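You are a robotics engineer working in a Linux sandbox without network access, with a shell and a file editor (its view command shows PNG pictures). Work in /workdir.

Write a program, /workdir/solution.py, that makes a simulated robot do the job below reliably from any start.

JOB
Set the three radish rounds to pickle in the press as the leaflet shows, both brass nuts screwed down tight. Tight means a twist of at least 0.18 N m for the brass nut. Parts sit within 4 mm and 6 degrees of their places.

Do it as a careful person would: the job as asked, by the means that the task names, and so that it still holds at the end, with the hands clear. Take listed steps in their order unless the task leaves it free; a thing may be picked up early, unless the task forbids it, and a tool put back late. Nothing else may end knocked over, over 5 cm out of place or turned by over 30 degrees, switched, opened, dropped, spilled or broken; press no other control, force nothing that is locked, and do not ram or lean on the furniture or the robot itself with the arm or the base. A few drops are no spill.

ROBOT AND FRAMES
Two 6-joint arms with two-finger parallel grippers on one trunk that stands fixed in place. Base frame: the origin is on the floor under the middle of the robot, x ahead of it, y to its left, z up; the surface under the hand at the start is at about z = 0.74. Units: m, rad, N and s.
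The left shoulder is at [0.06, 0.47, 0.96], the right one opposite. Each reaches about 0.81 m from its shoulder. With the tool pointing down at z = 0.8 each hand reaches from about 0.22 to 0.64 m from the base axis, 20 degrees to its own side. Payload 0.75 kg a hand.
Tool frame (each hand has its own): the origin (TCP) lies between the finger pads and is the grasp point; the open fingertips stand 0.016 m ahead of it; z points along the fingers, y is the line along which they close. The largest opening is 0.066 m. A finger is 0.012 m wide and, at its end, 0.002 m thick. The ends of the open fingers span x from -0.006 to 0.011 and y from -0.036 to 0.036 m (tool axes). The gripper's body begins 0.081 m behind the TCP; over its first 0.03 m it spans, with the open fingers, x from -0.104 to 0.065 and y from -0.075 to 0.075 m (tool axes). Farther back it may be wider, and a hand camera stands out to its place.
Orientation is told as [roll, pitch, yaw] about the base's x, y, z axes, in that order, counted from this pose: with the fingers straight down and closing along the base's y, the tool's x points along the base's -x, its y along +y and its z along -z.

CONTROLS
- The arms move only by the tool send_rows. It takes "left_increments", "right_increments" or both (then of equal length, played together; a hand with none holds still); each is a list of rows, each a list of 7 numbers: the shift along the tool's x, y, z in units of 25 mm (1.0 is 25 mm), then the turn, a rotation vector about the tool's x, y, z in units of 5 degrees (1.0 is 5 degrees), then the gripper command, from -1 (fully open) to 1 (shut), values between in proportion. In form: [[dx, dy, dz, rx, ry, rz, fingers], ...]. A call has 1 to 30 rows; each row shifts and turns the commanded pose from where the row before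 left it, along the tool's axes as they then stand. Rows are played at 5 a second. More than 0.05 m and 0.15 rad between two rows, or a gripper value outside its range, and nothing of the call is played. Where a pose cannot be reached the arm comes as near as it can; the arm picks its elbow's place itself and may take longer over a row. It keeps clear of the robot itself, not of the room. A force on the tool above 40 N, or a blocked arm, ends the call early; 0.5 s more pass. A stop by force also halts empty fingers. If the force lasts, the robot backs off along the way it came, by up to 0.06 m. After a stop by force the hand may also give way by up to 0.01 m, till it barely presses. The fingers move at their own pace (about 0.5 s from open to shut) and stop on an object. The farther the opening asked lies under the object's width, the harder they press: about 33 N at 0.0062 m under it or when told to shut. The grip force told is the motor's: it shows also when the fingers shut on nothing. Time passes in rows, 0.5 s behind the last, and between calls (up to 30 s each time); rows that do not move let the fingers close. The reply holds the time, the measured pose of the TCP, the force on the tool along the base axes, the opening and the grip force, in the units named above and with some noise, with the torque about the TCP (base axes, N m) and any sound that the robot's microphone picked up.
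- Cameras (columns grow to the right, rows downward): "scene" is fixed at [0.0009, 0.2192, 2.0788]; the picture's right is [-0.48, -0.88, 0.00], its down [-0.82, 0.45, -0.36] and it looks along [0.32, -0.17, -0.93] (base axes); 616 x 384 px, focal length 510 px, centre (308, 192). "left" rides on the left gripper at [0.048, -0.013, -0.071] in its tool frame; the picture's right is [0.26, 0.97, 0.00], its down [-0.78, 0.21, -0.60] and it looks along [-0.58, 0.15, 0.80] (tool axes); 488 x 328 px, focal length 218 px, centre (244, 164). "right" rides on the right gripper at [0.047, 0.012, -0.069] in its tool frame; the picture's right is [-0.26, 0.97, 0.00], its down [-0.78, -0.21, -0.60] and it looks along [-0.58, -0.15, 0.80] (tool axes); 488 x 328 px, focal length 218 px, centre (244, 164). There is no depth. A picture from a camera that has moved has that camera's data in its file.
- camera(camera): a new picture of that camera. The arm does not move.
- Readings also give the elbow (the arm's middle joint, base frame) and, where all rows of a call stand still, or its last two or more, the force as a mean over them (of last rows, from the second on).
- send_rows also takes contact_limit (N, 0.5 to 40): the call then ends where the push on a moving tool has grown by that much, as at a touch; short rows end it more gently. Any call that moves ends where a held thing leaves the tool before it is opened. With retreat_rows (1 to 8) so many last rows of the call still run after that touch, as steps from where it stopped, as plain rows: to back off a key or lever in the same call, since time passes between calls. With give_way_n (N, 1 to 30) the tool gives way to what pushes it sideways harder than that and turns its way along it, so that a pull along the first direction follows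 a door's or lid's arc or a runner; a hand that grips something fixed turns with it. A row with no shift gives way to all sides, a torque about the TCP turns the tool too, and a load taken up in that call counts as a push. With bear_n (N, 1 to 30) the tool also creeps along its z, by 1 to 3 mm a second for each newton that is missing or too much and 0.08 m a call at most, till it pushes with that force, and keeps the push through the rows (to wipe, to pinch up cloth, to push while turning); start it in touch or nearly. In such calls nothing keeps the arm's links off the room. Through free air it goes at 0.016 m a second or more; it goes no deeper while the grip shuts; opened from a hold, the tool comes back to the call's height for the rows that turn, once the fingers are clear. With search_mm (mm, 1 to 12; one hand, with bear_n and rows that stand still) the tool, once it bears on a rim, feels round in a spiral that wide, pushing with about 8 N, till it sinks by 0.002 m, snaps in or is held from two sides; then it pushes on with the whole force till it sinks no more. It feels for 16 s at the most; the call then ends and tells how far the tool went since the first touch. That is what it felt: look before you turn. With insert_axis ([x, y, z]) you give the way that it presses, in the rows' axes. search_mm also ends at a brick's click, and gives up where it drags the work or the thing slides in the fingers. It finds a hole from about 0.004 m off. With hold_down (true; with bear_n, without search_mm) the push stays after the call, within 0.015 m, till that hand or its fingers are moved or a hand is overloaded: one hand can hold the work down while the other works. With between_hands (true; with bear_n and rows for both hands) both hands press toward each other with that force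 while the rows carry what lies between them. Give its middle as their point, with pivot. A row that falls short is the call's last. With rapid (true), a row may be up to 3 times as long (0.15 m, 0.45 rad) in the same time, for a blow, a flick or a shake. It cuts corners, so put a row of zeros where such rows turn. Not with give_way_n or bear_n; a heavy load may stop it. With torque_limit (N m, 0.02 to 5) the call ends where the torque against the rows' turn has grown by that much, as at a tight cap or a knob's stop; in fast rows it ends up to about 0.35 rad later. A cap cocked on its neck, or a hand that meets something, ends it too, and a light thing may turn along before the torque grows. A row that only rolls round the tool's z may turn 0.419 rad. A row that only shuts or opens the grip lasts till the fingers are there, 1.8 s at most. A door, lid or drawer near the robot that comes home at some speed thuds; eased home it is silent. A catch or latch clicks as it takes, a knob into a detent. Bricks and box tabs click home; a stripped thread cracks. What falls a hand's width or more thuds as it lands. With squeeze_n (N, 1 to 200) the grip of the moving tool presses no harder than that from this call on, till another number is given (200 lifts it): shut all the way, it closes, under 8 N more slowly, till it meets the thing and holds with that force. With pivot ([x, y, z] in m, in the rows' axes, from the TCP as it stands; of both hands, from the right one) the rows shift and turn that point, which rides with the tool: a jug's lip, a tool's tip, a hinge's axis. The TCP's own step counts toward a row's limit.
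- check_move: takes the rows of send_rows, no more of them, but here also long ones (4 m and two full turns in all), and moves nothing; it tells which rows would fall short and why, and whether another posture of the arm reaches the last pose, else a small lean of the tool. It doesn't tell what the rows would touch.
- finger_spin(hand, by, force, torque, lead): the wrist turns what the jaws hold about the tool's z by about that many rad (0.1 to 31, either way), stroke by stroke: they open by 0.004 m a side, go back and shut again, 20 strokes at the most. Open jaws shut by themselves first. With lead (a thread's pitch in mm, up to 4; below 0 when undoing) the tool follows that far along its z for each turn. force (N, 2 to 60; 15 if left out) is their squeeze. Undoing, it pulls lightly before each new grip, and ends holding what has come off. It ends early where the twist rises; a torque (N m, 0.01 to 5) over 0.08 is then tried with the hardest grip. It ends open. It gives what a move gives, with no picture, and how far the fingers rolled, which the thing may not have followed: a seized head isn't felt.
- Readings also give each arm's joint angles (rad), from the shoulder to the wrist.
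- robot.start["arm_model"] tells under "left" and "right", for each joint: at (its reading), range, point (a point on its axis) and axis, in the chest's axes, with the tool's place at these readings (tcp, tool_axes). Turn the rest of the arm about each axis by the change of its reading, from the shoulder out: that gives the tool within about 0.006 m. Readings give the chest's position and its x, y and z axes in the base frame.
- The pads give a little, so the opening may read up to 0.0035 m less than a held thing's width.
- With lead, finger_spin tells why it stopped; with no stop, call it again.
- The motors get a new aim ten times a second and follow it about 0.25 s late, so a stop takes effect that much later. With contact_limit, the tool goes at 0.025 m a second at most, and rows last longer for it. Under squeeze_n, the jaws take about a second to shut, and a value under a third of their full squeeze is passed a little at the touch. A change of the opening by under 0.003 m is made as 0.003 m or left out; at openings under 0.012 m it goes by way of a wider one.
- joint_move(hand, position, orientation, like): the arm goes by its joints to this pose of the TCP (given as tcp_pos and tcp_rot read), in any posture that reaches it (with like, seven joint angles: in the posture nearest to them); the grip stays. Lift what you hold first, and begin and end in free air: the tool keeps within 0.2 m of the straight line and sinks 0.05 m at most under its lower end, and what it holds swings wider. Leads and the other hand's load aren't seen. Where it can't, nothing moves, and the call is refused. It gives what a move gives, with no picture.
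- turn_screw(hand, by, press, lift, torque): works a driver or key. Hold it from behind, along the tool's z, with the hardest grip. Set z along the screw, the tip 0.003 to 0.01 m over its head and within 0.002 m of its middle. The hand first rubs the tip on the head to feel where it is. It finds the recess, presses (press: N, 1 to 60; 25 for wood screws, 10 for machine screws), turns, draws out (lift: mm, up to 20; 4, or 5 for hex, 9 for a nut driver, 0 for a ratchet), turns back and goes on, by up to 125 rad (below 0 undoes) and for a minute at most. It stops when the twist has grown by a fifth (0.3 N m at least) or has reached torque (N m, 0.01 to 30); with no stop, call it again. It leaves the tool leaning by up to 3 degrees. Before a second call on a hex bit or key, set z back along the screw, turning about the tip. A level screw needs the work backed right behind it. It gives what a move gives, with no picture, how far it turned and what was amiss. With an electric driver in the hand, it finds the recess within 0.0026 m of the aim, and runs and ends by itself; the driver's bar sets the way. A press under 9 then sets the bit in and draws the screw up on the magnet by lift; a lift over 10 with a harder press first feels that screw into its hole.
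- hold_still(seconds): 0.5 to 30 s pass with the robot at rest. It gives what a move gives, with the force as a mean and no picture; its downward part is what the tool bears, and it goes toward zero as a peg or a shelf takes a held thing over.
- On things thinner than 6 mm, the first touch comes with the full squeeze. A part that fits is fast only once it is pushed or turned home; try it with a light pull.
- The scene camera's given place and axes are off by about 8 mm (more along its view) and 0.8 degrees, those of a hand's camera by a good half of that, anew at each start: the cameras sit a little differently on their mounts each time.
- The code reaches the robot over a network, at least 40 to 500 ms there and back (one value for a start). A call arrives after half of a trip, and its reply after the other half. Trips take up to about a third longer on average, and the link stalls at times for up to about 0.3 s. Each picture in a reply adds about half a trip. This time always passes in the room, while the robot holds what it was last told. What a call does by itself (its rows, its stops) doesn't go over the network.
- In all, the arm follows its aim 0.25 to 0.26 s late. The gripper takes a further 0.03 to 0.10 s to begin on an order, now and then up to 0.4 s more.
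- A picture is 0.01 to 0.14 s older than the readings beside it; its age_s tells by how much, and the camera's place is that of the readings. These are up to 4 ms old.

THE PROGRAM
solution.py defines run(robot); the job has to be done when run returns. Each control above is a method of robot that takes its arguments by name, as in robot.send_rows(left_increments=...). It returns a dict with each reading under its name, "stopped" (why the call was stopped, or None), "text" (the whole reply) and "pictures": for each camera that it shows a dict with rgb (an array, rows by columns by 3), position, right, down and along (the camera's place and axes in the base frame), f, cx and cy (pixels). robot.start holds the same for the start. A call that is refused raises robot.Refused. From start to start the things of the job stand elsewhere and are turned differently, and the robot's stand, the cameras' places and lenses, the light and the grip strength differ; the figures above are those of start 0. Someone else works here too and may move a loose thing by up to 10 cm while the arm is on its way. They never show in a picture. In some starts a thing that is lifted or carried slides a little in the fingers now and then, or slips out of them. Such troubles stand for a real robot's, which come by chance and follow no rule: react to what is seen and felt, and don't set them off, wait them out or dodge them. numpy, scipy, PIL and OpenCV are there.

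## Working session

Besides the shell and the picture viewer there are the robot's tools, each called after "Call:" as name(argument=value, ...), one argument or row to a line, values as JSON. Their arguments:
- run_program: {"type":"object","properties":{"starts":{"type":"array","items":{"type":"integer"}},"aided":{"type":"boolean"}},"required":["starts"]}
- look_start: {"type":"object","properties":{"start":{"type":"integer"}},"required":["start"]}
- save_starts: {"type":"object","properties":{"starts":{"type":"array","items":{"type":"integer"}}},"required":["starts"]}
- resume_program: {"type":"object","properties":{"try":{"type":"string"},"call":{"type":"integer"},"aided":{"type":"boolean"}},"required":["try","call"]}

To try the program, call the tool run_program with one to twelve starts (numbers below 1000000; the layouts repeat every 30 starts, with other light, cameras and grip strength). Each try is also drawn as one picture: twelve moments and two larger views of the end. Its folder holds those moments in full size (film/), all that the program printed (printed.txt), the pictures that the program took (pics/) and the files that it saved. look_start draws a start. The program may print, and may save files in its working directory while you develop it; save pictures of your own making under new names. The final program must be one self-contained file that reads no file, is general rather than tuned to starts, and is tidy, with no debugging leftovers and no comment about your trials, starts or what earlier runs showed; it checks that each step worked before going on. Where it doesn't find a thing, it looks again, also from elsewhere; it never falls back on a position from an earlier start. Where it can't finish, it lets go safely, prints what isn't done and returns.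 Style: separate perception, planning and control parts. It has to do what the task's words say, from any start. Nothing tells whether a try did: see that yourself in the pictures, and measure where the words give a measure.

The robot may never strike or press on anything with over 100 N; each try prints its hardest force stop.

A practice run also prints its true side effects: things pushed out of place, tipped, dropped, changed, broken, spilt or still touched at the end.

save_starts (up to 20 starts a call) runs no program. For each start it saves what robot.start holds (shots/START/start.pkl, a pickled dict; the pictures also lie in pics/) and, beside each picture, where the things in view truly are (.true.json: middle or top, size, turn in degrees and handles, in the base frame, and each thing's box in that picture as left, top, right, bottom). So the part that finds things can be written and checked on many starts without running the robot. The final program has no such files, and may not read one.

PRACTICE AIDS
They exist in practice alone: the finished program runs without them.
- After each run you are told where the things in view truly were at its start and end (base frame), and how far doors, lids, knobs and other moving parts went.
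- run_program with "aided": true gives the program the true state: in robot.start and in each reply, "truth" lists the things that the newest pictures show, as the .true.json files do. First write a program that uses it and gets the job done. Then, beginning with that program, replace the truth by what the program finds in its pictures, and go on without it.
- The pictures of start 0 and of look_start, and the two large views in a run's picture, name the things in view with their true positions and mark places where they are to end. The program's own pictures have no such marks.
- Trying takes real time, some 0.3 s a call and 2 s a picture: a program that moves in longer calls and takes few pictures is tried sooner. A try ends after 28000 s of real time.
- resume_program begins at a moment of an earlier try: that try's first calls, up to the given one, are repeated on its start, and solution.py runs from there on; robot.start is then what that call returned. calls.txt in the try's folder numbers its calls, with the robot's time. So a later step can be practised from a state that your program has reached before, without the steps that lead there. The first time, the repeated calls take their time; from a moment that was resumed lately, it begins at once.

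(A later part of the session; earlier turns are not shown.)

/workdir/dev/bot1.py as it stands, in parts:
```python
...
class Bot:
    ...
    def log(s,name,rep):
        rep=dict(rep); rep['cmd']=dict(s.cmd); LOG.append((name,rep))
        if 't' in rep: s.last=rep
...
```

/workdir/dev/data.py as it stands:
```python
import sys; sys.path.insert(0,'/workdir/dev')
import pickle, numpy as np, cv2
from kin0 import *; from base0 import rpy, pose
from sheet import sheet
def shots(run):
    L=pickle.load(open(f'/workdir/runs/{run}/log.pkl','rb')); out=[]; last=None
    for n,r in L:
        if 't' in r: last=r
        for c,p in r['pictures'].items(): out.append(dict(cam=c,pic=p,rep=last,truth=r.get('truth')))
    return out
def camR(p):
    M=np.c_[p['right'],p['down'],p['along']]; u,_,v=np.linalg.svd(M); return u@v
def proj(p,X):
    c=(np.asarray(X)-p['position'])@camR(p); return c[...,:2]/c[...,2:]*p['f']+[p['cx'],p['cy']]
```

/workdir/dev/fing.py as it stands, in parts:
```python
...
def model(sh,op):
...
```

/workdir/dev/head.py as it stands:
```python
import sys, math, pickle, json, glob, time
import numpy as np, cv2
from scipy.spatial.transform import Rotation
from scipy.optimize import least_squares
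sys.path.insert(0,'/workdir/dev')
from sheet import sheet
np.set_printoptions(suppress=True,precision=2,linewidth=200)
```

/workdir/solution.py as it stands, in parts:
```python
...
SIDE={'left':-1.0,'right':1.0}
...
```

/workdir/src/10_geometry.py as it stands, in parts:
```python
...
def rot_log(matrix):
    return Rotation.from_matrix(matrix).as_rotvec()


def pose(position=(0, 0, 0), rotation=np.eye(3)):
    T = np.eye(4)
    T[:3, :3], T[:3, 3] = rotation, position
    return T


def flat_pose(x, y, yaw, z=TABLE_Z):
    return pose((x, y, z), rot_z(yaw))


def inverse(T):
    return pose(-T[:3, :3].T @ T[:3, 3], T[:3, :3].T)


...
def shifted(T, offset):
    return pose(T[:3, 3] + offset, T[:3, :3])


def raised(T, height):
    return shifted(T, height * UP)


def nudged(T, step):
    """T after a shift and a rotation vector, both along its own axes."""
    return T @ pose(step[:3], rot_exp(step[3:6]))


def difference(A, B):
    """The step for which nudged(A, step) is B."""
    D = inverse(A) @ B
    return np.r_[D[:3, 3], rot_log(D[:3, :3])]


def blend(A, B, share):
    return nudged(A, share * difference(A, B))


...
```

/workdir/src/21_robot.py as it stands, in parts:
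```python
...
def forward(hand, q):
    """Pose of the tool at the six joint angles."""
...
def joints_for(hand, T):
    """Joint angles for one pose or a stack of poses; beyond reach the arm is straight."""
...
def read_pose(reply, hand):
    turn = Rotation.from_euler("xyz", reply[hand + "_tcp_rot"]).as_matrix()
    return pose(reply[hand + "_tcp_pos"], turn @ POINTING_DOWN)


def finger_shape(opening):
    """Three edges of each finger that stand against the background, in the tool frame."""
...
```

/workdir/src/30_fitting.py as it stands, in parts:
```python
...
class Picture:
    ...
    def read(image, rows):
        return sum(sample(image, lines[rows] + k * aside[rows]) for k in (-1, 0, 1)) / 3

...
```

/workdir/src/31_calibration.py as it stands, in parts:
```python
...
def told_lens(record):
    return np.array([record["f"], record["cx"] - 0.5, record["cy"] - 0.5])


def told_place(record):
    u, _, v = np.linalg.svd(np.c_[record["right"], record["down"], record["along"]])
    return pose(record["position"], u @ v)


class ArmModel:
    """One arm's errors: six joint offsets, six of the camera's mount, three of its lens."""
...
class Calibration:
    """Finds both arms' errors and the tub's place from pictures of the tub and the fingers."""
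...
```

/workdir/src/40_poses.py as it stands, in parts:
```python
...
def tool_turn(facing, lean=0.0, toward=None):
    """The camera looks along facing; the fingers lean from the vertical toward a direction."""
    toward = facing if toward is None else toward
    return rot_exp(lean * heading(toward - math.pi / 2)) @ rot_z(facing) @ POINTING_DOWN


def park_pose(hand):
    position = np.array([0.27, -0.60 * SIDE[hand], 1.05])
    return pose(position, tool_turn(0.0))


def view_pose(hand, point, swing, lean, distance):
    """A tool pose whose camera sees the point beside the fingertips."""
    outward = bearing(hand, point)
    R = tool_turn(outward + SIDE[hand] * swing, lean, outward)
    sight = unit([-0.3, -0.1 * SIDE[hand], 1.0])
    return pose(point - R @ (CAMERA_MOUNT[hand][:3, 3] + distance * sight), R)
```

```bash
cd /workdir; cat > src/50_arm.py <<'E'


# ======================================================================================
# Control: a soft arm with friction in its joints
# ======================================================================================

class Setback(Exception):
    """A step did not go as planned; it can be tried afresh."""


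class Arm:
    """Moves one tool to true poses, making up for joint offsets, sag and friction."""

    def __init__(self, robot, hand):
        self.robot, self.hand, self.model = robot, hand, ArmModel(hand)
        self.friction = np.array([5.0, 10.0, 7.0, 2.5, 2.0, 5.0]) * 1e-3
        self.sag = np.zeros(6)
        self.fingers = -1.0
        self._read(robot.start)
        self.command = read_pose(robot.start, hand)
        self.aim = self.joints

    def _read(self, reply):
        self.reply = reply
        self.joints = joints_for(self.hand, read_pose(reply, self.hand))
        self.opening = reply[self.hand + "_opening"]

    @property
    def tool(self):
        return self.model.tool(self.joints)

    def _anchor(self):
        """After a stop or a built-in skill the command starts from where the tool stands."""
        self.command, self.aim = forward(self.hand, self.joints), self.joints

    def _play(self, commands, **options):
        rows = []
        for target in commands:
            step = difference(self.command, target)
            count = max(1, math.ceil(np.linalg.norm(step[:3]) / 0.048),
                        math.ceil(np.linalg.norm(step[3:]) / 0.145))
            start = self.command
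            for k in range(1, count + 1):
                waypoint = blend(start, target, k / count)
                step = difference(self.command, waypoint)
                rows.append([*map(float, step[:3] / 0.025), *map(float, np.degrees(step[3:]) / 5),
                             self.fingers])
                self.command = waypoint
        for first in range(0, len(rows), 30):
            self._read(self.robot.send_rows(**{self.hand + "_increments": rows[first:first + 30]},
                                            **options))
            if self.reply["stopped"] or "out of reach" in self.reply["text"]:
                self._anchor()
                raise Setback(f"the {self.hand} arm stopped short ({self.reply['stopped']})")

    def follow(self, path, free=True):
        """Go through true joint angles, each aimed beyond by its sag and its friction."""
        before, previous, commands = self.joints, self.joints, []
        way = np.zeros(6)
        for true_joints in path:
            wanted = true_joints - self.model.offsets
            moving = np.abs(wanted - previous) > 4e-4
            way = np.where(moving, np.sign(wanted - previous), way)
            self.aim = np.where(way != 0, wanted + self.sag + way * self.friction, self.aim)
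            self.aim[2] = max(self.aim[2], 0.3)
            previous = np.where(moving, wanted, previous)
            commands.append(forward(self.hand, self.aim))
        self._play(commands)
        if free:
            lag = self.aim - self.joints
            moved = np.abs(self.joints - before) > 6e-4
            self.sag = np.where(moved & (way != 0), lag - way * self.friction, self.sag)
            stuck = ~moved & (way != 0) & (np.abs(wanted - self.joints) > 6e-4)
            self.sag = np.where(stuck, self.sag + wanted - self.joints + 0.15 * way * self.friction,
                                self.sag)

    def line(self, goal, pace):
        """Joint angles along a straight line from where the tool is."""
        start = self.tool
        step = difference(start, goal)
        count = max(1, math.ceil(np.linalg.norm(step[:3]) / pace),
                    math.ceil(np.linalg.norm(step[3:]) / (4 * pace)))
        return [joints_for(self.hand, blend(start, goal, k / count)) for k in range(1, count + 1)]

    def error(self, goal):
        """Distance from the goal, counting a turn by its effect 0.08 m away."""
        step = difference(goal, self.tool)
        return math.hypot(np.linalg.norm(step[:3]), 0.08 * np.linalg.norm(step[3:]))

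    def move(self, goal, pace=0.03, within=math.inf):
        """Straight through free air, then corrected until the goal is within so much."""
        self.follow(self.line(goal, pace))
        for _ in range(6):
            if self.error(goal) <= within:
                break
            self.follow([joints_for(self.hand, goal)])

    def jump(self, goal):
        """Go by the robot's own joint move, which also sets the command anew."""
        aim = joints_for(self.hand, goal) - self.model.offsets
        command = forward(self.hand, aim)
        angles = Rotation.from_matrix(command[:3, :3] @ POINTING_DOWN).as_euler("xyz")
        self._read(self.robot.joint_move(hand=self.hand, position=command[:3, 3].tolist(),
                                         orientation=angles.tolist(),
                                         like=np.insert(aim, 2, 0.0).tolist()))
        self.command, self.aim, self.sag = command, aim, np.zeros(6)

    def feel_friction(self):
        """Swing every joint a little each way and see how far it stays behind."""
        middle, lags = self.aim, []
        for aims in ((-0.03, 0.012), (0.03, -0.012)):
            self._play([forward(self.hand, middle + a) for a in (aims[0], aims[0], 0.0, aims[1])])
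            lags.append(middle + aims[1] - self.joints)
        self.aim = middle + aims[1]
        self.friction = np.clip((lags[0] - lags[1]) / 2, 0.3 * self.friction, 2.5 * self.friction)
        self.sag = (lags[0] + lags[1]) / 2

    def set_fingers(self, opening, **options):
        self.fingers = float(np.clip(1 - 2 * opening / FULL_OPENING, -1, 1))
        self._play([self.command], **options)

    def shoot(self):
        record = self.robot.camera(camera=self.hand)["pictures"][self.hand]
        return Shot(self.hand, record["rgb"], told_lens(record), self.joints, self.opening)
E
cat > dev/build.sh <<'E'
#!/bin/bash
# usage: build.sh [dev file]  -> solution.py (src + optional dev tail)
cd /workdir; cat src/*.py "$@" > solution.py; python -m py_compile solution.py && wc -l solution.py
E
chmod +x dev/build.sh
cat > dev/m1.py <<'E'

import pickle, time
np.set_printoptions(suppress=True,precision=1,linewidth=200)
def run(robot):
    D={'start':robot.start,'shots':[]}; out=open('dev.txt','w'); P=lambda *a:print(*a,file=out,flush=True)
    try:
        arms={h:Arm(robot,h) for h in SIDE}
        for h,a in arms.items(): a.jump(park_pose(h)); P(h,(a.aim-a.joints)*1e3,a.reply['t'])
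        r=robot.camera(camera='scene'); D['scene']=r['pictures']['scene']; D['truth']=r['truth']
        t=[t for t in r['truth'] if t['name']=='press tub'][0]; tub=flat_pose(t['centre'][0]+.01,t['centre'][1]-.01,math.radians(t['yaw']))
        C=Calibration({h:a.model for h,a in arms.items()},tub); rng=np.random.default_rng(0)
        for h,a in arms.items():
            for k,(sw,le,d) in enumerate(((90,45,.42),(-60,45,.42),(-80,15,.25),(120,15,.25))):
                g=view_pose(h,tub[:3,3]+[0,0,.04],math.radians(sw),math.radians(le),d)
                q0,q1=a.joints+a.model.offsets,joints_for(h,g); n=int(np.abs(q1-q0).max()/.13)+1
                t0=time.time(); a.follow([q0+(q1-q0)*(i+1)/n for i in range(n)]); t1=time.time()
                if k==2: a.feel_friction(); P('friction',a.friction*1e3,a.sag*1e3)
                t2=time.time(); s=a.shoot(); t3=time.time(); D['shots'].append(s._asdict())
                if k==0: P('fingers',C.add(s,finger_shape(s.opening)))
                P(h,k,C.add(s,TUB),n,round(t1-t0,1),round(t3-t2,1),round(time.time()-t3,1),a.reply['t'])
            for k in range(4):
                g=nudged(g,rng.normal(size=6)*[.01,.01,.003,.03,.03,.03]*(1,.3,.1,1)[k]); e=[]
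                for i in range(4): a.follow([joints_for(h,g)]); e.append(a.error(g)*1e3)
                P('settle',np.array(e),(joints_for(h,g)-a.joints-a.model.offsets)*1e3)
            a.move(raised(g,.06)); a.jump(park_pose(h))
        D['cal']={h:a.model.errors for h,a in arms.items()}; D['tub']=C.tub
        for h in SIDE: e=arms[h].model.errors; P(h,np.degrees(e[:6]),(arms[h].model.mount-CAMERA_MOUNT[h])[:3,3]*1e3,np.degrees(e[9:12]),round(e[12]*100,2),e[13:])
        P('tub',difference(flat_pose(*t['centre'][:2],math.radians(t['yaw'])),C.tub)*1e3)
    finally:
        pickle.dump(D,open('log.pkl','wb'))
E
dev/build.sh dev/m1.py
```

```text
869 solution.py
```

Call:
run_program(
  starts=[0,21],
  aided=true,
)

```text
start 0: the program ran to its end; ended at 96 s after 60 calls; force stops 0; side effects: none; picture: runs/010_start0/film.png
truly, at the start (base frame, m): radish round middle [0.368, -0.152, 0.754], turned -136.0 degrees; radish round middle [0.664, -0.078, 0.751], turned -64.0 degrees; radish round middle [0.314, 0.171, 0.751], turned -64.0 degrees; press tub middle [0.498, -0.011, 0.799], turned -92.0 degrees; drain grid middle [0.463, 0.268, 0.751], turned 3.0 degrees; pressing plate middle [0.641, 0.107, 0.76], turned -81.0 degrees; cross bar middle [0.584, -0.209, 0.748], turned -6.0 degrees; brass nut middle [0.333, -0.301, 0.749], turned -102.0 degrees; brass nut middle [0.388, -0.231, 0.749], turned 59.0 degrees; small cutting board middle [0.372, -0.03, 0.743], turned -90.0 degrees; noodle chute middle [0.497, 0.348, 0.764], turned 180.0 degrees; noodle chute middle [0.497, 0.418, 0.764], turned 180.0 degrees; thumb nut middle [0.437, -0.53, 0.75], turned -90.0 degrees
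truly, at the end (base frame, m): radish round middle [0.368, -0.152, 0.754], turned -136.0 degrees; radish round middle [0.664, -0.078, 0.751], turned -64.0 degrees; radish round middle [0.314, 0.171, 0.751], turned -64.0 degrees; press tub middle [0.498, -0.011, 0.799], turned -92.0 degrees; drain grid middle [0.463, 0.268, 0.751], turned 3.0 degrees; pressing plate middle [0.641, 0.107, 0.76], turned -81.0 degrees; cross bar middle [0.584, -0.209, 0.748], turned -6.0 degrees; brass nut middle [0.333, -0.301, 0.749], turned -102.0 degrees; brass nut middle [0.388, -0.231, 0.749], turned 59.0 degrees; short post middle [0.367, 0.562, 0.771], turned -90.0 degrees; short post middle [0.412, 0.562, 0.771], turned -90.0 degrees; medium post middle [0.457, 0.562, 0.791], turned -90.0 degrees; thumb nut middle [0.437, -0.61, 0.75], turned -90.0 degrees; thumb nut middle [0.437, -0.53, 0.75], turned -90.0 degrees; medium post middle [0.502, 0.562, 0.791], turned -90.0 degrees; tall post middle [0.547, 0.562, 0.811], turned -90.0 degrees

start 21: the program ran to its end; ended at 92 s after 60 calls; force stops 0; side effects: none; picture: runs/010_start21/film.png
truly, at the start (base frame, m): radish round middle [0.575, 0.103, 0.751], turned -47.0 degrees; radish round middle [0.304, -0.096, 0.751], turned -89.0 degrees; radish round middle [0.517, -0.291, 0.751], turned -85.0 degrees; press tub middle [0.497, -0.08, 0.799], turned -90.0 degrees; drain grid middle [0.396, 0.144, 0.751], turned 4.0 degrees; pressing plate middle [0.623, -0.094, 0.76], turned -93.0 degrees; cross bar middle [0.606, -0.324, 0.748], turned -81.0 degrees; brass nut middle [0.44, -0.313, 0.749], turned -169.0 degrees; brass nut middle [0.394, -0.258, 0.749], turned 1.0 degrees; small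 cutting board middle [0.372, -0.08, 0.743], turned -90.0 degrees; thumb nut middle [0.437, -0.58, 0.75], turned -90.0 degrees; noodle chute middle [0.497, 0.298, 0.764], turned 180.0 degrees; fan guard middle [0.607, -0.595, 0.774], turned -90.0 degrees; thumb nut middle [0.437, -0.66, 0.75], turned -90.0 degrees; noodle chute middle [0.497, 0.368, 0.764], turned 180.0 degrees; leaflet middle [0.807, -0.137, 0.873], turned -85.0 degrees
truly, at the end (base frame, m): radish round middle [0.575, 0.103, 0.751], turned -47.0 degrees; radish round middle [0.304, -0.096, 0.751], turned -89.0 degrees; radish round middle [0.517, -0.291, 0.751], turned -85.0 degrees; press tub middle [0.497, -0.08, 0.799], turned -90.0 degrees; drain grid middle [0.396, 0.144, 0.751], turned 4.0 degrees; pressing plate middle [0.623, -0.094, 0.76], turned -93.0 degrees; cross bar middle [0.606, -0.324, 0.748], turned -81.0 degrees; brass nut middle [0.44, -0.313, 0.749], turned -169.0 degrees; brass nut middle [0.394, -0.258, 0.749], turned 1.0 degrees; short post middle [0.367, 0.512, 0.771], turned -90.0 degrees; short post middle [0.412, 0.512, 0.771], turned -90.0 degrees; medium post middle [0.457, 0.512, 0.791], turned -90.0 degrees; thumb nut middle [0.437, -0.58, 0.75], turned -90.0 degrees; thumb nut middle [0.437, -0.66, 0.75], turned -90.0 degrees; medium post middle [0.502, 0.512, 0.791], turned -90.0 degrees; tall post middle [0.547, 0.512, 0.811], turned -90.0 degrees
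```

```bash
cd /workdir; cat runs/01[01]*/dev.txt
```

```text
left [ -6.8 -13.5  -0.2  -0.5  -0.7  -3.8] 2.4
right [ -6.1 -14.   -3.1   2.9  -1.   -8.3] 4.6
fingers True
left 0 True 13 5.4 1.6 0.3 10.6
left 1 False 30 6.7 1.4 0.2 17.8
friction [ 1.5 25.   2.1  2.5  5.   3.7] [ -1.7   0.7 -57.3  -1.9  24.3   0. ]
left 2 True 14 3.6 0.9 0.2 24.5
left 3 True 28 6.2 1.2 0.1 31.1
settle [15.4 11.1 17.6 20.5] [  1.2  16.3  30.7   0.6 -12.8  -2.4]
settle [16.   4.1  5.  14. ] [  0.7 -11.  -20.7  -2.7   5.3   0.7]
settle [ 9.4  8.5 13.  11.8] [ -3.8  33.7 -29.4  -1.4  -1.3   4.4]
settle [66.  79.8 45.4 63.1] [   1.2  -21.3 -111.5    3.4   -3.6   -0.9]
fingers True
right 0 True 14 6.2 1.2 0.5 57.0
right 1 True 32 8.6 0.7 0.3 65.4
friction [ 1.6 17.7  3.3  0.8  3.9  3.9] [ -0.3 -19.6 -19.9   1.6   5.5  -1.1]
right 2 True 11 3.7 0.9 0.2 71.5
right 3 True 28 7.1 1.2 0.2 78.1
settle [7.8 4.  5.9 4.8] [-1.1 -6.8 -2.4  0.5  1.9  0.4]
settle [3.1 6.3 4.8 2.7] [ -3.    4.4 -11.8  -2.2   6.1   0.3]
settle [4.8 8.5 5.2 6.6] [  5.  -12.2   8.8  -0.9 -20.4   5.1]
settle [9.2 5.  4.8 4.8] [ 0.3 -2.9 -7.8  0.2 -0.1 -0.3]
left [-1.4  0.9 -1.4  2.4 -0.6  2.4] [-3.3  2.2  0.1] [ 0.  -0.7 -0.8] -2.42 [ 1.6 -1.7]
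right [-0.7  0.6 -0.6  1.9 -1.9 -2.5] [ 7.3 -2.2 -6.9] [ 0.   0.  -0.1] -1.93 [-1.2 -0.2]
tub [-0.7  9.1 -0.   1.4 -3.2  8. ]
left [ -4.5 -12.5  -4.4  -2.2   1.4  -2.5] 2.5
right [ -2.5 -12.2  -1.9  -2.3   4.5  -0.5] 4.2
fingers True
left 0 True 12 4.9 1.5 0.4 9.8
left 1 True 29 6.5 1.2 0.1 16.6
friction [ 1.5 17.3  2.1  1.3  5.   2.8] [ -0.4 -21.8 -19.   -0.5   8.4   1.3]
left 2 True 14 3.6 0.8 0.1 23.4
left 3 True 28 6.8 1.4 0.1 29.9
settle [64.2 97.6 80.6 88.6] [   0.8   -5.4 -159.1   -0.4   38.3    0.3]
settle [ 91.7 119.6  83.6  61.8] [ -0.1  20.5 -99.5  -0.8  24.3  -0.1]
settle [ 77.6  99.  104.   70.9] [ -2.5  -7.7 -51.4   2.5 -48.8  -2. ]
settle [ 82.9 115.9 132.7 142.1] [  -2.1  -15.5 -221.1   -4.1  -20.2    4.4]
fingers True
right 0 True 14 4.6 1.4 0.5 54.7
right 1 True 33 8.3 0.8 0.2 63.2
friction [ 4.9 12.  13.1  1.7  0.6  3. ] [  0.2 -18.9  -8.7   0.1  -4.7  -2.9]
right 2 True 9 2.8 0.8 0.2 68.8
right 3 True 28 6.8 1.1 0.2 75.3
settle [5.4 5.9 3.6 4.5] [ -1.2   7.2 -21.4   0.3   9.2  -5. ]
settle [2.6 2.1 2.3 1.3] [ 0.3 -0.6 -0.5 -1.1 -4.4 -1.5]
settle [2.2 4.6 4.4 5.5] [-0.6 -0.4 14.4 -2.4 -3.7 -3.6]
settle [3.4 5.  3.7 2.5] [ 0.3  0.1  5.6  4.4 -1.   0.4]
left [ 0.3  0.   0.1 -2.3  0.3  2.8] [ 1.7 -1.1 -0.9] [0.6 0.1 0.7] -0.83 [ 2.9 -1. ]
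right [ 1.7  0.9 -0.3 -4.2 -2.4 -6.1] [ 0.2 -5.4  2.4] [-0.2 -0.1 -0.4] -0.65 [-0.8 -0.3]
tub [-2.   6.3 -2.7 -0.1 -1.7 17.7]
```

```bash
cd /workdir; sed -n 1,32p runs/010_start21/calls.txt | cut -c1-260; python - <<'E'
import pickle
L=pickle.load(open('/workdir/runs/009_start7/log.pkl','rb')); print(L[3][1]['text'])
E
```

```text
1 2.5 s joint_move
2 4.2 s joint_move
3 4.3 s camera
4 9.8 s send_rows
5 9.8 s camera
6 16.6 s send_rows
7 16.7 s camera
8 20.4 s send_rows
9 21.8 s send_rows
10 23.4 s send_rows
11 23.4 s camera
12 29.9 s send_rows
13 30.0 s camera
14 31.1 s send_rows
15 32.1 s send_rows
16 32.9 s send_rows
17 33.7 s send_rows
18 34.5 s send_rows
19 35.4 s send_rows
20 36.4 s send_rows
21 37.3 s send_rows
22 38.1 s send_rows
23 38.9 s send_rows
24 39.7 s send_rows
25 40.8 s send_rows
26 41.6 s send_rows
27 42.5 s send_rows
28 43.2 s send_rows
29 44.0 s send_rows
30 46.2 s send_rows
31 48.8 s joint_move
32 54.7 s send_rows
t: 6.1
left_tcp_pos: [0.6138, 0.2148, 0.8131]
left_tcp_rot: [0.121, -0.401, -0.632]
left_ft_force: [-4.6, 2.6, 1.3]
left_moment: [0.03, 0.03, 0.03]
left_opening: 0.0
left_gripper_force: 26.2
left_joint angles: [0.447, 0.808, 0.0, 1.204, -0.072, 0.716, -0.117]
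left_elbow: [0.2929, 0.3579, 1.124]
right_tcp_pos: [0.304, -0.3988, 1.0163]
right_tcp_rot: [-0.002, -0.042, 0.002]
right_ft_force: [1.5, 0.8, 0.4]
right_moment: [-0.03, 0.05, -0.06]
right_opening: 0.0661
right_gripper_force: 0.2
right_joint angles: [0.295, -0.36, 0.0, 2.086, -0.014, 1.379, 0.295]
right_elbow: [0.0123, -0.4841, 1.2619]
left joints allow a turn about the tool's z of: [2.793, -3.142]
chest position: [0.0001, 0.0, 0.9598]
chest axes: [[1.0, 0.0, 0.0], [0.0, 1.0, 0.0], [0.0, 0.0, 1.0]]
```

```bash
cd /workdir; cat > dev/rec.py <<'E'

import pickle, time
np.set_printoptions(suppress=True,precision=1,linewidth=200)
class Recorder:
    def __init__(s,robot): s._r=robot; s.start=robot.start; s.Refused=robot.Refused; s.log=[('start',{},robot.start)]; s.out=open('dev.txt','w'); s.truth=robot.start.get('truth')
    def __getattr__(s,name):
        def call(**kw):
            rep=getattr(s._r,name)(**kw); s.log.append((name,kw,dict(rep))); s.truth=rep.get('truth') or s.truth; return rep
        return call
    def P(s,*a): print(*a,file=s.out,flush=True)
    def save(s,**extra): pickle.dump(dict(log=s.log,**extra),open('log.pkl','wb'))
E
cat > dev/m2.py <<'E'
def run(robot):
    robot=Recorder(robot); P=robot.P; rng=np.random.default_rng(0)
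    try:
        h='left'; a=Arm(robot,h); Arm(robot,'right').jump(park_pose('right'))
        a.jump(pose((.46,.1,.92),tool_turn(-1.2,.2)))
        mid=a.aim.copy(); P(mid*1e3)
        def to(d,n=1):
            a._play([forward(h,mid+d)]*n); P(np.array(d)*1e3,(a.joints-mid)*1e3,a.reply['t'],[x for x in a.reply['text'].split('\n') if not x.startswith(('left_','right_','chest','t:','left joints','right joints'))])
        for j in (2,1,0):
            e=np.eye(6)[j]
            for v in (10,20,25,30,35,35,30,20,10,0,-5,-10,30,30,0,0): to(e*v*1e-3)
        e=np.array([0,0,0,1,1,1.])
        for v in (5,10,15,20,20,15,10,5,0,-5,30,0): to(e*v*1e-3)
    finally: robot.save()
E
dev/build.sh dev/rec.py dev/m2.py
```

```text
864 solution.py
```

Call:
run_program(
  starts=[21],
  aided=true,
)

```text
start 21: the program ran to its end; ended at 52 s after 62 calls; force stops 0; side effects: none; picture: runs/011_start21/film.png
truly, at the start (base frame, m): radish round middle [0.575, 0.103, 0.751], turned -47.0 degrees; radish round middle [0.304, -0.096, 0.751], turned -89.0 degrees; radish round middle [0.517, -0.291, 0.751], turned -85.0 degrees; press tub middle [0.497, -0.08, 0.799], turned -90.0 degrees; drain grid middle [0.396, 0.144, 0.751], turned 4.0 degrees; pressing plate middle [0.623, -0.094, 0.76], turned -93.0 degrees; cross bar middle [0.606, -0.324, 0.748], turned -81.0 degrees; brass nut middle [0.44, -0.313, 0.749], turned -169.0 degrees; brass nut middle [0.394, -0.258, 0.749], turned 1.0 degrees; small cutting board middle [0.372, -0.08, 0.743], turned -90.0 degrees; thumb nut middle [0.437, -0.58, 0.75], turned -90.0 degrees; noodle chute middle [0.497, 0.298, 0.764], turned 180.0 degrees; fan guard middle [0.607, -0.595, 0.774], turned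 -90.0 degrees; thumb nut middle [0.437, -0.66, 0.75], turned -90.0 degrees; noodle chute middle [0.497, 0.368, 0.764], turned 180.0 degrees; leaflet middle [0.807, -0.137, 0.873], turned -85.0 degrees
truly, at the end (base frame, m): radish round middle [0.575, 0.103, 0.751], turned -47.0 degrees; radish round middle [0.304, -0.096, 0.751], turned -89.0 degrees; radish round middle [0.517, -0.291, 0.751], turned -85.0 degrees; press tub middle [0.497, -0.08, 0.799], turned -90.0 degrees; drain grid middle [0.396, 0.144, 0.751], turned 4.0 degrees; pressing plate middle [0.623, -0.094, 0.76], turned -93.0 degrees; cross bar middle [0.606, -0.324, 0.748], turned -81.0 degrees; brass nut middle [0.44, -0.313, 0.749], turned -169.0 degrees; brass nut middle [0.394, -0.258, 0.749], turned 1.0 degrees; noodle chute middle [0.497, 0.298, 0.764], turned 180.0 degrees; small cutting board middle [0.372, -0.08, 0.743], turned -90.0 degrees; noodle chute middle [0.497, 0.368, 0.764], turned 180.0 degrees; thumb nut middle [0.437, -0.58, 0.75], turned -90.0 degrees; thumb nut middle [0.437, -0.66, 0.75], turned -90.0 degrees; noodle chute middle [0.497, 0.438, 0.764], turned 180.0 degrees; leaflet middle [0.807, -0.137, 0.873], turned -85.0 degrees
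```

```bash
cd /workdir; cat runs/011*/dev.txt | tr -s ' '
```

```text
[ 712.3 585.2 1190.2 100.4 1190.8 -516.8]
[ 0. 0. 10. 0. 0. 0.] [ 6.3 33.3 13.2 -4.3 -0.2 4.9] 4.4 []
[ 0. 0. 20. 0. 0. 0.] [ 6.3 32.2 27.6 -4.4 -2.3 4. ] 5.2 []
[ 0. 0. 25. 0. 0. 0.] [ 6.1 32.2 27.5 -3.8 5. 3.7] 6.0 []
[ 0. 0. 30. 0. 0. 0.] [ 5.4 32.7 36.2 -2. -2.2 1.6] 6.8 []
[ 0. 0. 35. 0. 0. 0.] [ 5.5 31.3 40.3 -3.2 -3.3 3.9] 7.6 []
[ 0. 0. 35. 0. 0. 0.] [ 5.3 31. 40.8 -3.2 -3.5 3.8] 8.4 []
[ 0. 0. 30. 0. 0. 0.] [ 5.3 31.6 39.7 0.7 1.4 0.5] 9.2 []
[ 0. 0. 20. 0. 0. 0.] [ 5.6 30.5 37.7 0.8 -0.1 0.8] 10.0 []
[ 0. 0. 10. 0. 0. 0.] [ 4.9 30. 21.9 -2.9 3.1 2.7] 10.8 []
[0. 0. 0. 0. 0. 0.] [ 4.7 30.9 12.1 -0.5 5.4 2.3] 11.6 []
[-0. -0. -5. -0. -0. -0.] [ 4.7 30.9 7.8 0.4 4.6 0.3] 12.4 []
[ -0. -0. -10. -0. -0. -0.] [ 4.4 29.4 1.4 1.4 6.2 0.2] 13.2 []
[ 0. 0. 30. 0. 0. 0.] [ 4.5 30.6 34.6 -1.5 -3.9 2.7] 14.1 []
[ 0. 0. 30. 0. 0. 0.] [ 4.4 29.5 36.4 -1.5 -4.7 2.6] 14.9 []
[0. 0. 0. 0. 0. 0.] [ 4.7 28.7 13.8 -1.6 0.8 -1.3] 15.7 []
[0. 0. 0. 0. 0. 0.] [ 4.5 29.7 9.5 -1.3 3.2 -0.3] 16.5 []
[ 0. 10. 0. 0. 0. 0.] [ 4.6 30.6 7.1 -1.8 4.3 3. ] 17.2 []
[ 0. 20. 0. 0. 0. 0.] [ 4.1 34.4 7.9 -0.4 6.2 1.7] 18.1 []
[ 0. 25. 0. 0. 0. 0.] [ 3.7 34.2 8.7 -0.4 -2.4 1.2] 18.9 []
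[ 0. 30. 0. 0. 0. 0.] [ 4. 36.1 11.2 -1.6 -4. -0.5] 19.7 []
[ 0. 35. 0. 0. 0. 0.] [ 3.2 46. 11.7 2.6 -2.1 -3.6] 20.5 []
[ 0. 35. 0. 0. 0. 0.] [ 3.6 46.7 11.3 1.5 -0.7 -2.7] 21.2 []
[ 0. 30. 0. 0. 0. 0.] [ 3.5 47.1 10.5 -2.5 0.9 2.7] 22.2 []
[ 0. 20. 0. 0. 0. 0.] [ 3.7 46.9 10.4 -3.7 7.6 2.5] 23.0 []
[ 0. 10. 0. 0. 0. 0.] [ 3.3 46.3 10.9 -1.4 4.4 0.2] 23.8 []
[0. 0. 0. 0. 0. 0.] [ 3.4 32.7 12.8 -1.9 -2.3 1.3] 24.6 []
[-0. -5. -0. -0. -0. -0.] [ 3.4 34.2 8.8 -1.4 7.3 1.4] 25.4 []
[ -0. -10. -0. -0. -0. -0.] [ 3.2 20.9 11.8 -2.2 -3.3 0.1] 26.3 []
[ 0. 30. 0. 0. 0. 0.] [ 3. 35.5 13.2 0.5 -4.4 -2.4] 27.1 []
[ 0. 30. 0. 0. 0. 0.] [ 3.2 37. 12.1 -0.6 -3. -1.8] 27.9 []
[0. 0. 0. 0. 0. 0.] [ 3. 36.2 12.7 -3. 0.4 1.1] 28.9 []
[0. 0. 0. 0. 0. 0.] [ 2.9 35.7 12.6 -3. 1. 1. ] 29.7 []
[10. 0. 0. 0. 0. 0.] [ 2.7 36.1 10.6 -0.9 -0.8 0.1] 30.5 []
[20. 0. 0. 0. 0. 0.] [16.3 34.5 12.8 -3.8 -0.7 0.8] 31.3 []
[25. 0. 0. 0. 0. 0.] [20.3 34.4 12.6 -3.3 -5.8 2.4] 32.1 []
[30. 0. 0. 0. 0. 0.] [23.1 34.5 7.2 -1.3 4. 2. ] 32.9 []
[35. 0. 0. 0. 0. 0.] [30.2 33.7 8. -1.7 3.8 5.2] 33.7 []
[35. 0. 0. 0. 0. 0.] [32.3 32.9 9. -4.4 2.2 5.3] 34.5 []
[30. 0. 0. 0. 0. 0.] [32.3 32.7 8.6 -4.4 2.7 5.4] 35.3 []
[20. 0. 0. 0. 0. 0.] [26.7 32.2 9.1 1.1 -0.1 2.6] 36.1 []
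[10. 0. 0. 0. 0. 0.] [18.9 33.4 6.2 -0.9 5.2 2.9] 37.0 []
[0. 0. 0. 0. 0. 0.] [ 9.1 32.4 7.8 -1.5 5.4 3.2] 37.8 []
[-5. -0. -0. -0. -0. -0.] [ 3.8 32.6 6.8 -1.5 6.2 3.1] 38.6 []
[-10. -0. -0. -0. -0. -0.] [-0.3 32.7 6.7 -2.8 4.4 3.4] 39.4 []
[30. 0. 0. 0. 0. 0.] [26.9 31.7 7.3 -4.3 2.9 5.2] 40.1 []
[30. 0. 0. 0. 0. 0.] [26.4 30.5 9.1 -0.5 4.3 3.3] 41.0 []
[0. 0. 0. 0. 0. 0.] [ 6.7 31.7 6. -4.7 5.1 4.3] 41.8 []
[0. 0. 0. 0. 0. 0.] [ 5.9 30.4 8.3 -3.7 2.4 3.9] 42.6 []
[0. 0. 0. 5. 5. 5.] [ 5.9 31.1 6.7 -2. 4.1 4.4] 43.4 []
[ 0. 0. 0. 10. 10. 10.] [ 5.1 31.4 5.2 9. 8.8 2.6] 44.2 []
[ 0. 0. 0. 15. 15. 15.] [ 6.2 30.6 6.5 9.6 18.5 12.6] 45.0 []
[ 0. 0. 0. 20. 20. 20.] [ 4.8 31. 5.4 20. 19.6 16.4] 45.8 []
[ 0. 0. 0. 20. 20. 20.] [ 4.9 30.7 5.9 20. 19.4 16.5] 46.6 []
[ 0. 0. 0. 15. 15. 15.] [ 4.9 29.1 13.4 19.7 11.1 13.8] 47.4 []
[ 0. 0. 0. 10. 10. 10.] [ 4.4 28.9 14.1 12.6 3.7 10.8] 48.2 []
[0. 0. 0. 5. 5. 5.] [ 3.7 29.6 12.4 11.9 6.8 8.6] 49.0 []
[0. 0. 0. 0. 0. 0.] [ 3.7 28.3 14.7 4. -0.3 1.4] 49.9 []
[-0. -0. -0. -5. -5. -5.] [ 3.3 27.9 14.5 -3.7 -5.9 -0. ] 50.6 []
[ 0. 0. 0. 30. 30. 30.] [ 3.2 29. 10.9 25.6 28.6 24.8] 51.4 []
[0. 0. 0. 0. 0. 0.] [ 2.7 27.3 9.3 2.5 5.4 4.6] 52.2 []
```

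```bash
cd /workdir; cat > tmp/x.py <<'E'
exec(open('/workdir/dev/lib.py').read())
L=pickle.load(open('runs/011_start21/log.pkl','rb'))['log']
cmd=None
for n,kw,r in L[2:]:
    T=read_pose(r,'left')
    if n=='joint_move': cmd=pose(kw['position'],Rotation.from_euler('xyz',kw['orientation']).as_matrix()@POINTING_DOWN); T0=cmd
    else:
        for row in kw['left_increments']: cmd=nudged(cmd,np.r_[np.array(row[:3])*.025,np.radians(row[3:6])*5])
    if r['t']<12 or r['t']>40: print(r['t'],((cmd-T0)[:3,3]*1e3).round(1),((T-T0)[:3,3]*1e3).round(1),(rot_log(T[:3,:3]@cmd[:3,:3].T)*1e3).round(0),r['left_joint angles'],r['left_ft_force'])
E
python tmp/x.py | tr -s ' '
```

```text
3.6 [0. 0. 0.] [ -3.9 0.2 -20.9] [28. 27. -2.] [0.719, 0.623, 0.0, 1.194, 0.096, 1.19, -0.511] [3.8, -3.6, -0.7]
4.4 [-2. 1.7 -3.3] [ -5.7 1.5 -22.4] [27. 25. -2.] [0.719, 0.621, 0.0, 1.201, 0.096, 1.192, -0.513] [3.5, -4.1, -0.9]
5.2 [-3.9 3.4 -6.5] [ -8.3 3.8 -26.3] [28. 26. -3.] [0.719, 0.62, 0.0, 1.215, 0.096, 1.19, -0.515] [4.7, -4.3, -1.1]
6.0 [-4.9 4.3 -8.1] [ -9.4 4.7 -26.4] [29. 28. -4.] [0.717, 0.62, 0.0, 1.216, 0.096, 1.196, -0.515] [1.6, -3.4, -0.1]
6.8 [-5.9 5.1 -9.7] [-10.1 5.4 -29.2] [26. 27. -4.] [0.717, 0.62, 0.0, 1.225, 0.096, 1.19, -0.515] [3.7, -3.6, 0.5]
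7.6 [ -7. 6. -11.3] [-10.6 6.1 -29.7] [24. 24. -2.] [0.717, 0.62, 0.0, 1.227, 0.096, 1.19, -0.515] [3.4, -2.7, -0.6]
8.4 [ -7. 6. -11.3] [-10.6 6.2 -29.7] [24. 24. -2.] [0.717, 0.62, 0.0, 1.227, 0.096, 1.19, -0.515] [2.8, -1.9, 0.4]
9.2 [-5.9 5.1 -9.7] [-11.6 6.1 -29.7] [27. 33. -5.] [0.717, 0.618, 0.0, 1.229, 0.099, 1.192, -0.517] [2.1, -1.8, -1.0]
10.0 [-3.9 3.4 -6.5] [-11. 5.4 -28.5] [31. 37. -5.] [0.717, 0.618, 0.0, 1.225, 0.101, 1.192, -0.517] [-0.4, 0.4, -0.8]
10.8 [-2. 1.7 -3.3] [ -7.5 3.7 -23.4] [31. 33. -3.] [0.717, 0.618, 0.0, 1.208, 0.096, 1.196, -0.513] [-1.0, 0.7, -1.4]
11.6 [ 0. 0. -0.] [ -6.1 2. -20.8] [32. 37. -3.] [0.717, 0.618, 0.0, 1.201, 0.098, 1.196, -0.513] [-0.9, 0.5, -2.1]
40.1 [-11.3 -11.8 -0. ] [-12.6 -7.3 -19.7] [31. 29. 7.] [0.738, 0.62, 0.0, 1.196, 0.096, 1.196, -0.513] [0.9, -1.6, -0.9]
41.0 [-11.3 -11.8 -0. ] [-13.4 -7.2 -19.6] [30. 33. 6.] [0.74, 0.62, 0.0, 1.196, 0.098, 1.197, -0.513] [0.2, 1.5, -1.4]
41.8 [-0. -0. 0.] [ -5.1 0.7 -19.4] [31. 30. -4.] [0.719, 0.62, 0.0, 1.194, 0.096, 1.196, -0.515] [1.8, -1.4, -0.6]
42.6 [-0. -0. -0.] [ -4.9 0.9 -19.3] [29. 29. -3.] [0.717, 0.618, 0.0, 1.194, 0.096, 1.196, -0.515] [1.5, -1.0, -0.4]
43.4 [-1.4 -0.1 -0.1] [ -5.1 0.6 -19.2] [29. 23. -8.] [0.717, 0.618, 0.0, 1.194, 0.098, 1.196, -0.515] [1.8, -2.1, -0.9]
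44.2 [-2.7 -0.2 -0.1] [ -6.5 -0.3 -18.8] [ 24. 25. -12.] [0.717, 0.618, 0.0, 1.196, 0.108, 1.199, -0.515] [2.4, -2.4, -0.4]
45.0 [-4.1 -0.3 -0.2] [ -8.7 0.6 -19. ] [ 31. 27. -10.] [0.717, 0.618, 0.0, 1.196, 0.11, 1.21, -0.506] [0.5, -0.8, -0.7]
45.8 [-5.4 -0.4 -0.2] [ -9.4 -0.4 -18.7] [24. 27. -8.] [0.717, 0.618, 0.0, 1.196, 0.119, 1.21, -0.501] [4.3, -3.6, 0.4]
46.6 [-5.4 -0.4 -0.2] [ -9.5 -0.4 -18.7] [24. 27. -8.] [0.717, 0.618, 0.0, 1.196, 0.12, 1.21, -0.501] [3.7, -2.9, -0.1]
47.4 [-4.1 -0.3 -0.2] [ -9.6 -0.1 -20. ] [22. 32. -5.] [0.717, 0.618, 0.0, 1.201, 0.12, 1.203, -0.504] [3.4, -3.9, -0.7]
48.2 [-2.7 -0.2 -0.1] [ -7.6 0.3 -20.1] [22. 29. -2.] [0.717, 0.616, 0.0, 1.201, 0.112, 1.196, -0.504] [3.5, -2.7, 0.9]
49.0 [-1.4 -0.1 -0.1] [ -7.4 0.8 -20. ] [23. 38. 1.] [0.716, 0.616, 0.0, 1.203, 0.112, 1.196, -0.508] [0.9, -0.8, -0.8]
49.9 [-0. -0. -0.] [ -5.8 1.4 -20. ] [25. 35. -1.] [0.716, 0.616, 0.0, 1.201, 0.105, 1.192, -0.517] [1.6, -1.5, -1.2]
50.6 [1.4 0.1 0.1] [ -3.8 1.9 -19.7] [26. 33. 2.] [0.716, 0.616, 0.0, 1.201, 0.098, 1.185, -0.517] [2.2, -2.6, -0.1]
51.4 [-8.2 -0.6 -0.3] [-11.9 1.4 -19.4] [29. 25. -9.] [0.716, 0.616, 0.0, 1.199, 0.126, 1.22, -0.492] [-1.1, 1.6, -1.3]
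52.2 [-0. -0. 0.] [ -5. 1.7 -17.9] [25. 34. 2.] [0.716, 0.616, 0.0, 1.196, 0.103, 1.197, -0.511] [-1.1, 0.3, -0.5]
```

```bash
cd /workdir; cat > tmp/x.py <<'E'
exec(open('/workdir/dev/lib.py').read())
L=pickle.load(open('runs/011_start21/log.pkl','rb'))['log']
for h in SIDE:
    D=[]
    for n,kw,r in L[3:]:
        T=read_pose(r,h); q=np.array(r[h+'_joint angles'])[[0,1,3,4,5,6]]; F=forward(h,q); D.append(np.r_[(T-F)[:3,3],rot_log(T[:3,:3]@F[:3,:3].T),T[:3,3],r[h+'_tcp_rot'],q]*1e3)
    D=np.array(D); print(h,D.mean(0)[:6],D.std(0))
print([r['chest position'] for n,k,r in L[3:9]],[r['chest axes'] for n,k,r in L[3:5]])
S=[s for s in shots('006_start7') if s['cam']!='scene']
print({k:v for k,v in S[3]['pic'].items() if k!='rgb'})
for h in SIDE:
    D=[]
    for s in S:
        if s['cam']!=h: continue
        C=told_place(s['pic'])@inverse(CAMERA_MOUNT[h]); q=np.array(s['rep'][h+'_joint angles'])[[0,1,3,4,5,6]]
        D.append(np.r_[difference(C,read_pose(s['rep'],h)),difference(C,forward(h,q)),joints_for(h,C)-q]*1e3)
    print(h,np.mean(D,0),'\n',np.std(D,0))
E
python tmp/x.py | tr -s ' '
```

```text
left [-0.24 0.12 0.62 -1.18 -0.24 0.81] [ 0.26 0.36 0.38 1.23 0.82 1.02 3.2 3.79 3.78 8.62 8.31 10.88 8.38 4.79 9.58 6.66 6.04 4.94]
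right [-0.11 0.13 0.13 -0.31 -1.19 -1.15] [0.21 0.14 0.28 0.52 0.79 0.96 0.51 0.15 0.16 0.36 0.43 0.75 1.26 1.36 1.94 0.36 0. 0.82]
[[0.0002, -0.0001, 0.9602], [0.0002, -0.0001, 0.9602], [0.0002, -0.0001, 0.9602], [0.0002, -0.0001, 0.9602], [0.0002, -0.0001, 0.9602], [0.0002, -0.0001, 0.9602]] [[[1.0, 0.0, 0.0], [0.0, 1.0, 0.0], [0.0, 0.0, 1.0]], [[1.0, 0.0, 0.0], [0.0, 1.0, 0.0], [0.0, 0.0, 1.0]]]
{'position': array([ 0.4 , -0.04, 1.02]), 'right': array([0.62, 0.72, 0.3 ]), 'down': array([ 0.64, -0.69, 0.32]), 'along': array([ 0.44, -0.01, -0.9 ]), 'f': 218.0, 'cx': 244.0, 'cy': 164.0, 'age_s': 0.038}
left [ 0.21 -0.02 -0.36 -0.15 -0.47 -0.22 0.11 0.05 0.13 -0.25 0.35 0.53 0.06 1.3 -2.99 0.21 2.52 0.53] 
 [0.5 0.52 0.32 1.75 2.17 1.95 0.54 0.44 0.49 1.99 2.03 2.05 0.86 2.06 3.67 2.21 3.4 2.62]
right [ 0.22 -0.06 -0. 0.78 0.67 0.16 0.13 -0.2 0.61 0.77 1.51 -0.71 0.14 -1.62 0.6 1.98 0.44 -0.09] 
 [0.54 0.5 0.37 1.91 2.12 2.04 0.64 0.6 0.51 1.93 2.09 2.01 0.8 2.33 5.04 2.52 3.67 2.54]
```

```bash
cd /workdir; cat > dev/m2.py <<'E'
def run(robot):
    robot=Recorder(robot); P=robot.P; rng=np.random.default_rng(0)
    try:
        h='left'; a=Arm(robot,h); Arm(robot,'right').jump(park_pose('right'))
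        a.jump(pose((.46,.1,.93),tool_turn(-1.2,.2)))
        mid=a.aim.copy(); T0=a.command.copy()
        rd=lambda:np.array(a.reply[h+'_joint angles'])[[0,1,3,4,5,6]]
        for j in (5,4,3,2,1,0):
            o=[]
            for v in range(0,42,2): a._play([forward(h,mid+np.eye(6)[j]*v*1e-3)]); o.append((rd()-mid)*1e3)
            o=np.round(o).astype(int); P('j',j,o[:,j],'others sd',np.diff(o,axis=0).std(0)); a._play([T0])
        for pace in (.004,.008,.03):
            o=[]
            for k in range(5):
                a._play([shifted(T0,rng.normal(size=3)*.0+[0,0,.03])]); n=int(.03/pace)
                a._play([raised(T0,.03*(1-(i+1)/n)) for i in range(n)]); T=read_pose(a.reply,h); o.append(np.r_[(T-T0)[:3,3],rot_log(T[:3,:3]@T0[:3,:3].T)]*1e3)
            P('rep',pace,np.mean(o,0),np.std(o,0))
        o=[]
        for k in range(6):
            a._play([shifted(T0,rng.normal(size=3)*.01)])
            a._play([forward(h,mid+s*np.array([5,11,8,3,3,5])*1e-3) for s in (2.5,-2.1,1.7,-1.3,1,-.7,0)]); T=read_pose(a.reply,h); o.append(np.r_[(T-T0)[:3,3],rot_log(T[:3,:3]@T0[:3,:3].T)]*1e3)
        P('dither',np.mean(o,0),np.std(o,0))
        a._play([shifted(T0,[.02,.02,.02])])
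        for k in range(4):
            T=read_pose(a.reply,h); P(np.r_[(T-T0)[:3,3],rot_log(T[:3,:3]@T0[:3,:3].T)]*1e3); a._read(robot.hold_still(seconds=.5))
    finally: robot.save()
E
dev/build.sh dev/rec.py dev/m2.py
```

```text
876 solution.py
```

Call:
run_program(
  starts=[21],
)

```text
start 21: the program ran to its end; ended at 165 s after 181 calls; force stops 0; side effects: none; picture: runs/012_start21/film.png
truly, at the start (base frame, m): radish round middle [0.575, 0.103, 0.751], turned -47.0 degrees; radish round middle [0.304, -0.096, 0.751], turned -89.0 degrees; radish round middle [0.517, -0.291, 0.751], turned -85.0 degrees; press tub middle [0.497, -0.08, 0.799], turned -90.0 degrees; drain grid middle [0.396, 0.144, 0.751], turned 4.0 degrees; pressing plate middle [0.623, -0.094, 0.76], turned -93.0 degrees; cross bar middle [0.606, -0.324, 0.748], turned -81.0 degrees; brass nut middle [0.44, -0.313, 0.749], turned -169.0 degrees; brass nut middle [0.394, -0.258, 0.749], turned 1.0 degrees; small cutting board middle [0.372, -0.08, 0.743], turned -90.0 degrees; thumb nut middle [0.437, -0.58, 0.75], turned -90.0 degrees; noodle chute middle [0.497, 0.298, 0.764], turned 180.0 degrees; fan guard middle [0.607, -0.595, 0.774], turned -90.0 degrees; thumb nut middle [0.437, -0.66, 0.75], turned -90.0 degrees; noodle chute middle [0.497, 0.368, 0.764], turned 180.0 degrees; leaflet middle [0.807, -0.137, 0.873], turned -85.0 degrees
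truly, at the end (base frame, m): radish round middle [0.575, 0.103, 0.751], turned -47.0 degrees; radish round middle [0.304, -0.096, 0.751], turned -89.0 degrees; radish round middle [0.517, -0.291, 0.751], turned -85.0 degrees; press tub middle [0.497, -0.08, 0.799], turned -90.0 degrees; drain grid middle [0.396, 0.144, 0.751], turned 4.0 degrees; pressing plate middle [0.623, -0.094, 0.76], turned -93.0 degrees; cross bar middle [0.606, -0.324, 0.748], turned -81.0 degrees; brass nut middle [0.44, -0.313, 0.749], turned -169.0 degrees; brass nut middle [0.394, -0.258, 0.749], turned 1.0 degrees; noodle chute middle [0.497, 0.298, 0.764], turned 180.0 degrees; small cutting board middle [0.372, -0.08, 0.743], turned -90.0 degrees; noodle chute middle [0.497, 0.368, 0.764], turned 180.0 degrees; thumb nut middle [0.437, -0.58, 0.75], turned -90.0 degrees; thumb nut middle [0.437, -0.66, 0.75], turned -90.0 degrees; noodle chute middle [0.497, 0.438, 0.764], turned 180.0 degrees; tall post middle [0.547, 0.512, 0.811], turned -90.0 degrees
```

```bash
cd /workdir; cat runs/012*/dev.txt | tr -s ' '
```

```text
j 5 [ 3 3 3 3 3 3 3 13 13 15 15 15 15 22 24 24 24 24 29 32 32] others sd [0.2 0.6 1.4 1.2 1.9 2.7]
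j 4 [-6 -6 8 8 8 4 13 13 13 24 25 25 24 27 27 29 29 29 41 41 41] others sd [0.4 0.5 0.9 0.9 4.8 0.2]
j 3 [ 0 0 0 2 2 2 13 13 13 13 13 16 16 21 25 25 25 25 35 35 35] others sd [0. 0.4 0.7 3.3 2.8 0. ]
j 2 [-1 -1 -1 -1 4 6 11 13 13 13 13 13 16 18 23 23 32 35 35 39 41] others sd [0. 0. 2.4 1.5 3.7 0.4]
j 1 [26 26 26 26 26 26 29 29 29 29 31 38 38 38 42 45 49 49 49 52 54] others sd [0.4 2. 1.5 1.2 4.1 0. ]
j 0 [ 0 0 2 2 2 4 5 7 7 11 12 12 18 21 21 23 26 30 30 33 35] others sd [1.7 0.6 0.5 1.7 2.2 1.1]
rep 0.004 [ -0.6 1.2 -10.6 15.9 11. 2.3] [0.7 0.6 2.4 1.8 2.3 1.6]
rep 0.008 [ 0.2 2.2 -9.8 15.6 10.7 4. ] [0.7 0.4 1.2 0.9 1.5 1.1]
rep 0.03 [ -1.8 4. -13. 18.9 15.8 2.7] [1.4 1.2 2.1 2.8 2.9 1.7]
dither [ -1.8 3. -16.7 23. 19.9 -0.4] [1.8 2.4 3.4 3.9 4.1 3. ]
[18.6 23.5 2.4 25.5 22.7 5.8]
[18.6 23.5 2.9 25.5 22.7 3.8]
[19. 23.5 2.8 25.5 22.7 3.8]
[19. 23.4 3. 25.5 22.7 3.8]
```

```bash
cd /workdir; cat > dev/m2.py <<'E'
def run(robot):
    robot=Recorder(robot); P=robot.P; rng=np.random.default_rng(0)
    try:
        h='left'; a=Arm(robot,h); Arm(robot,'right').jump(park_pose('right'))
        a.jump(pose((.46,.1,.93),tool_turn(-1.2,.2)))
        mid=a.aim.copy(); T0=a.command.copy(); E=np.eye(6)
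        rd=lambda:np.array(a.reply[h+'_joint angles'])[[0,1,3,4,5,6]]
        for kick in (.05,):
          for j in (5,4,3,2,1,0):
            o=[]
            for v in range(0,42,2): q=mid+E[j]*v*1e-3; a._play([forward(h,q-kick*E[5]),forward(h,q)]); o.append((rd()-mid)*1e3)
            o=np.round(o).astype(int); P('j',j,o[:,j],'others sd',np.diff(o,axis=0).std(0)); a._play([T0])
    finally: robot.save()
E
dev/build.sh dev/rec.py dev/m2.py
```

```text
863 solution.py
```

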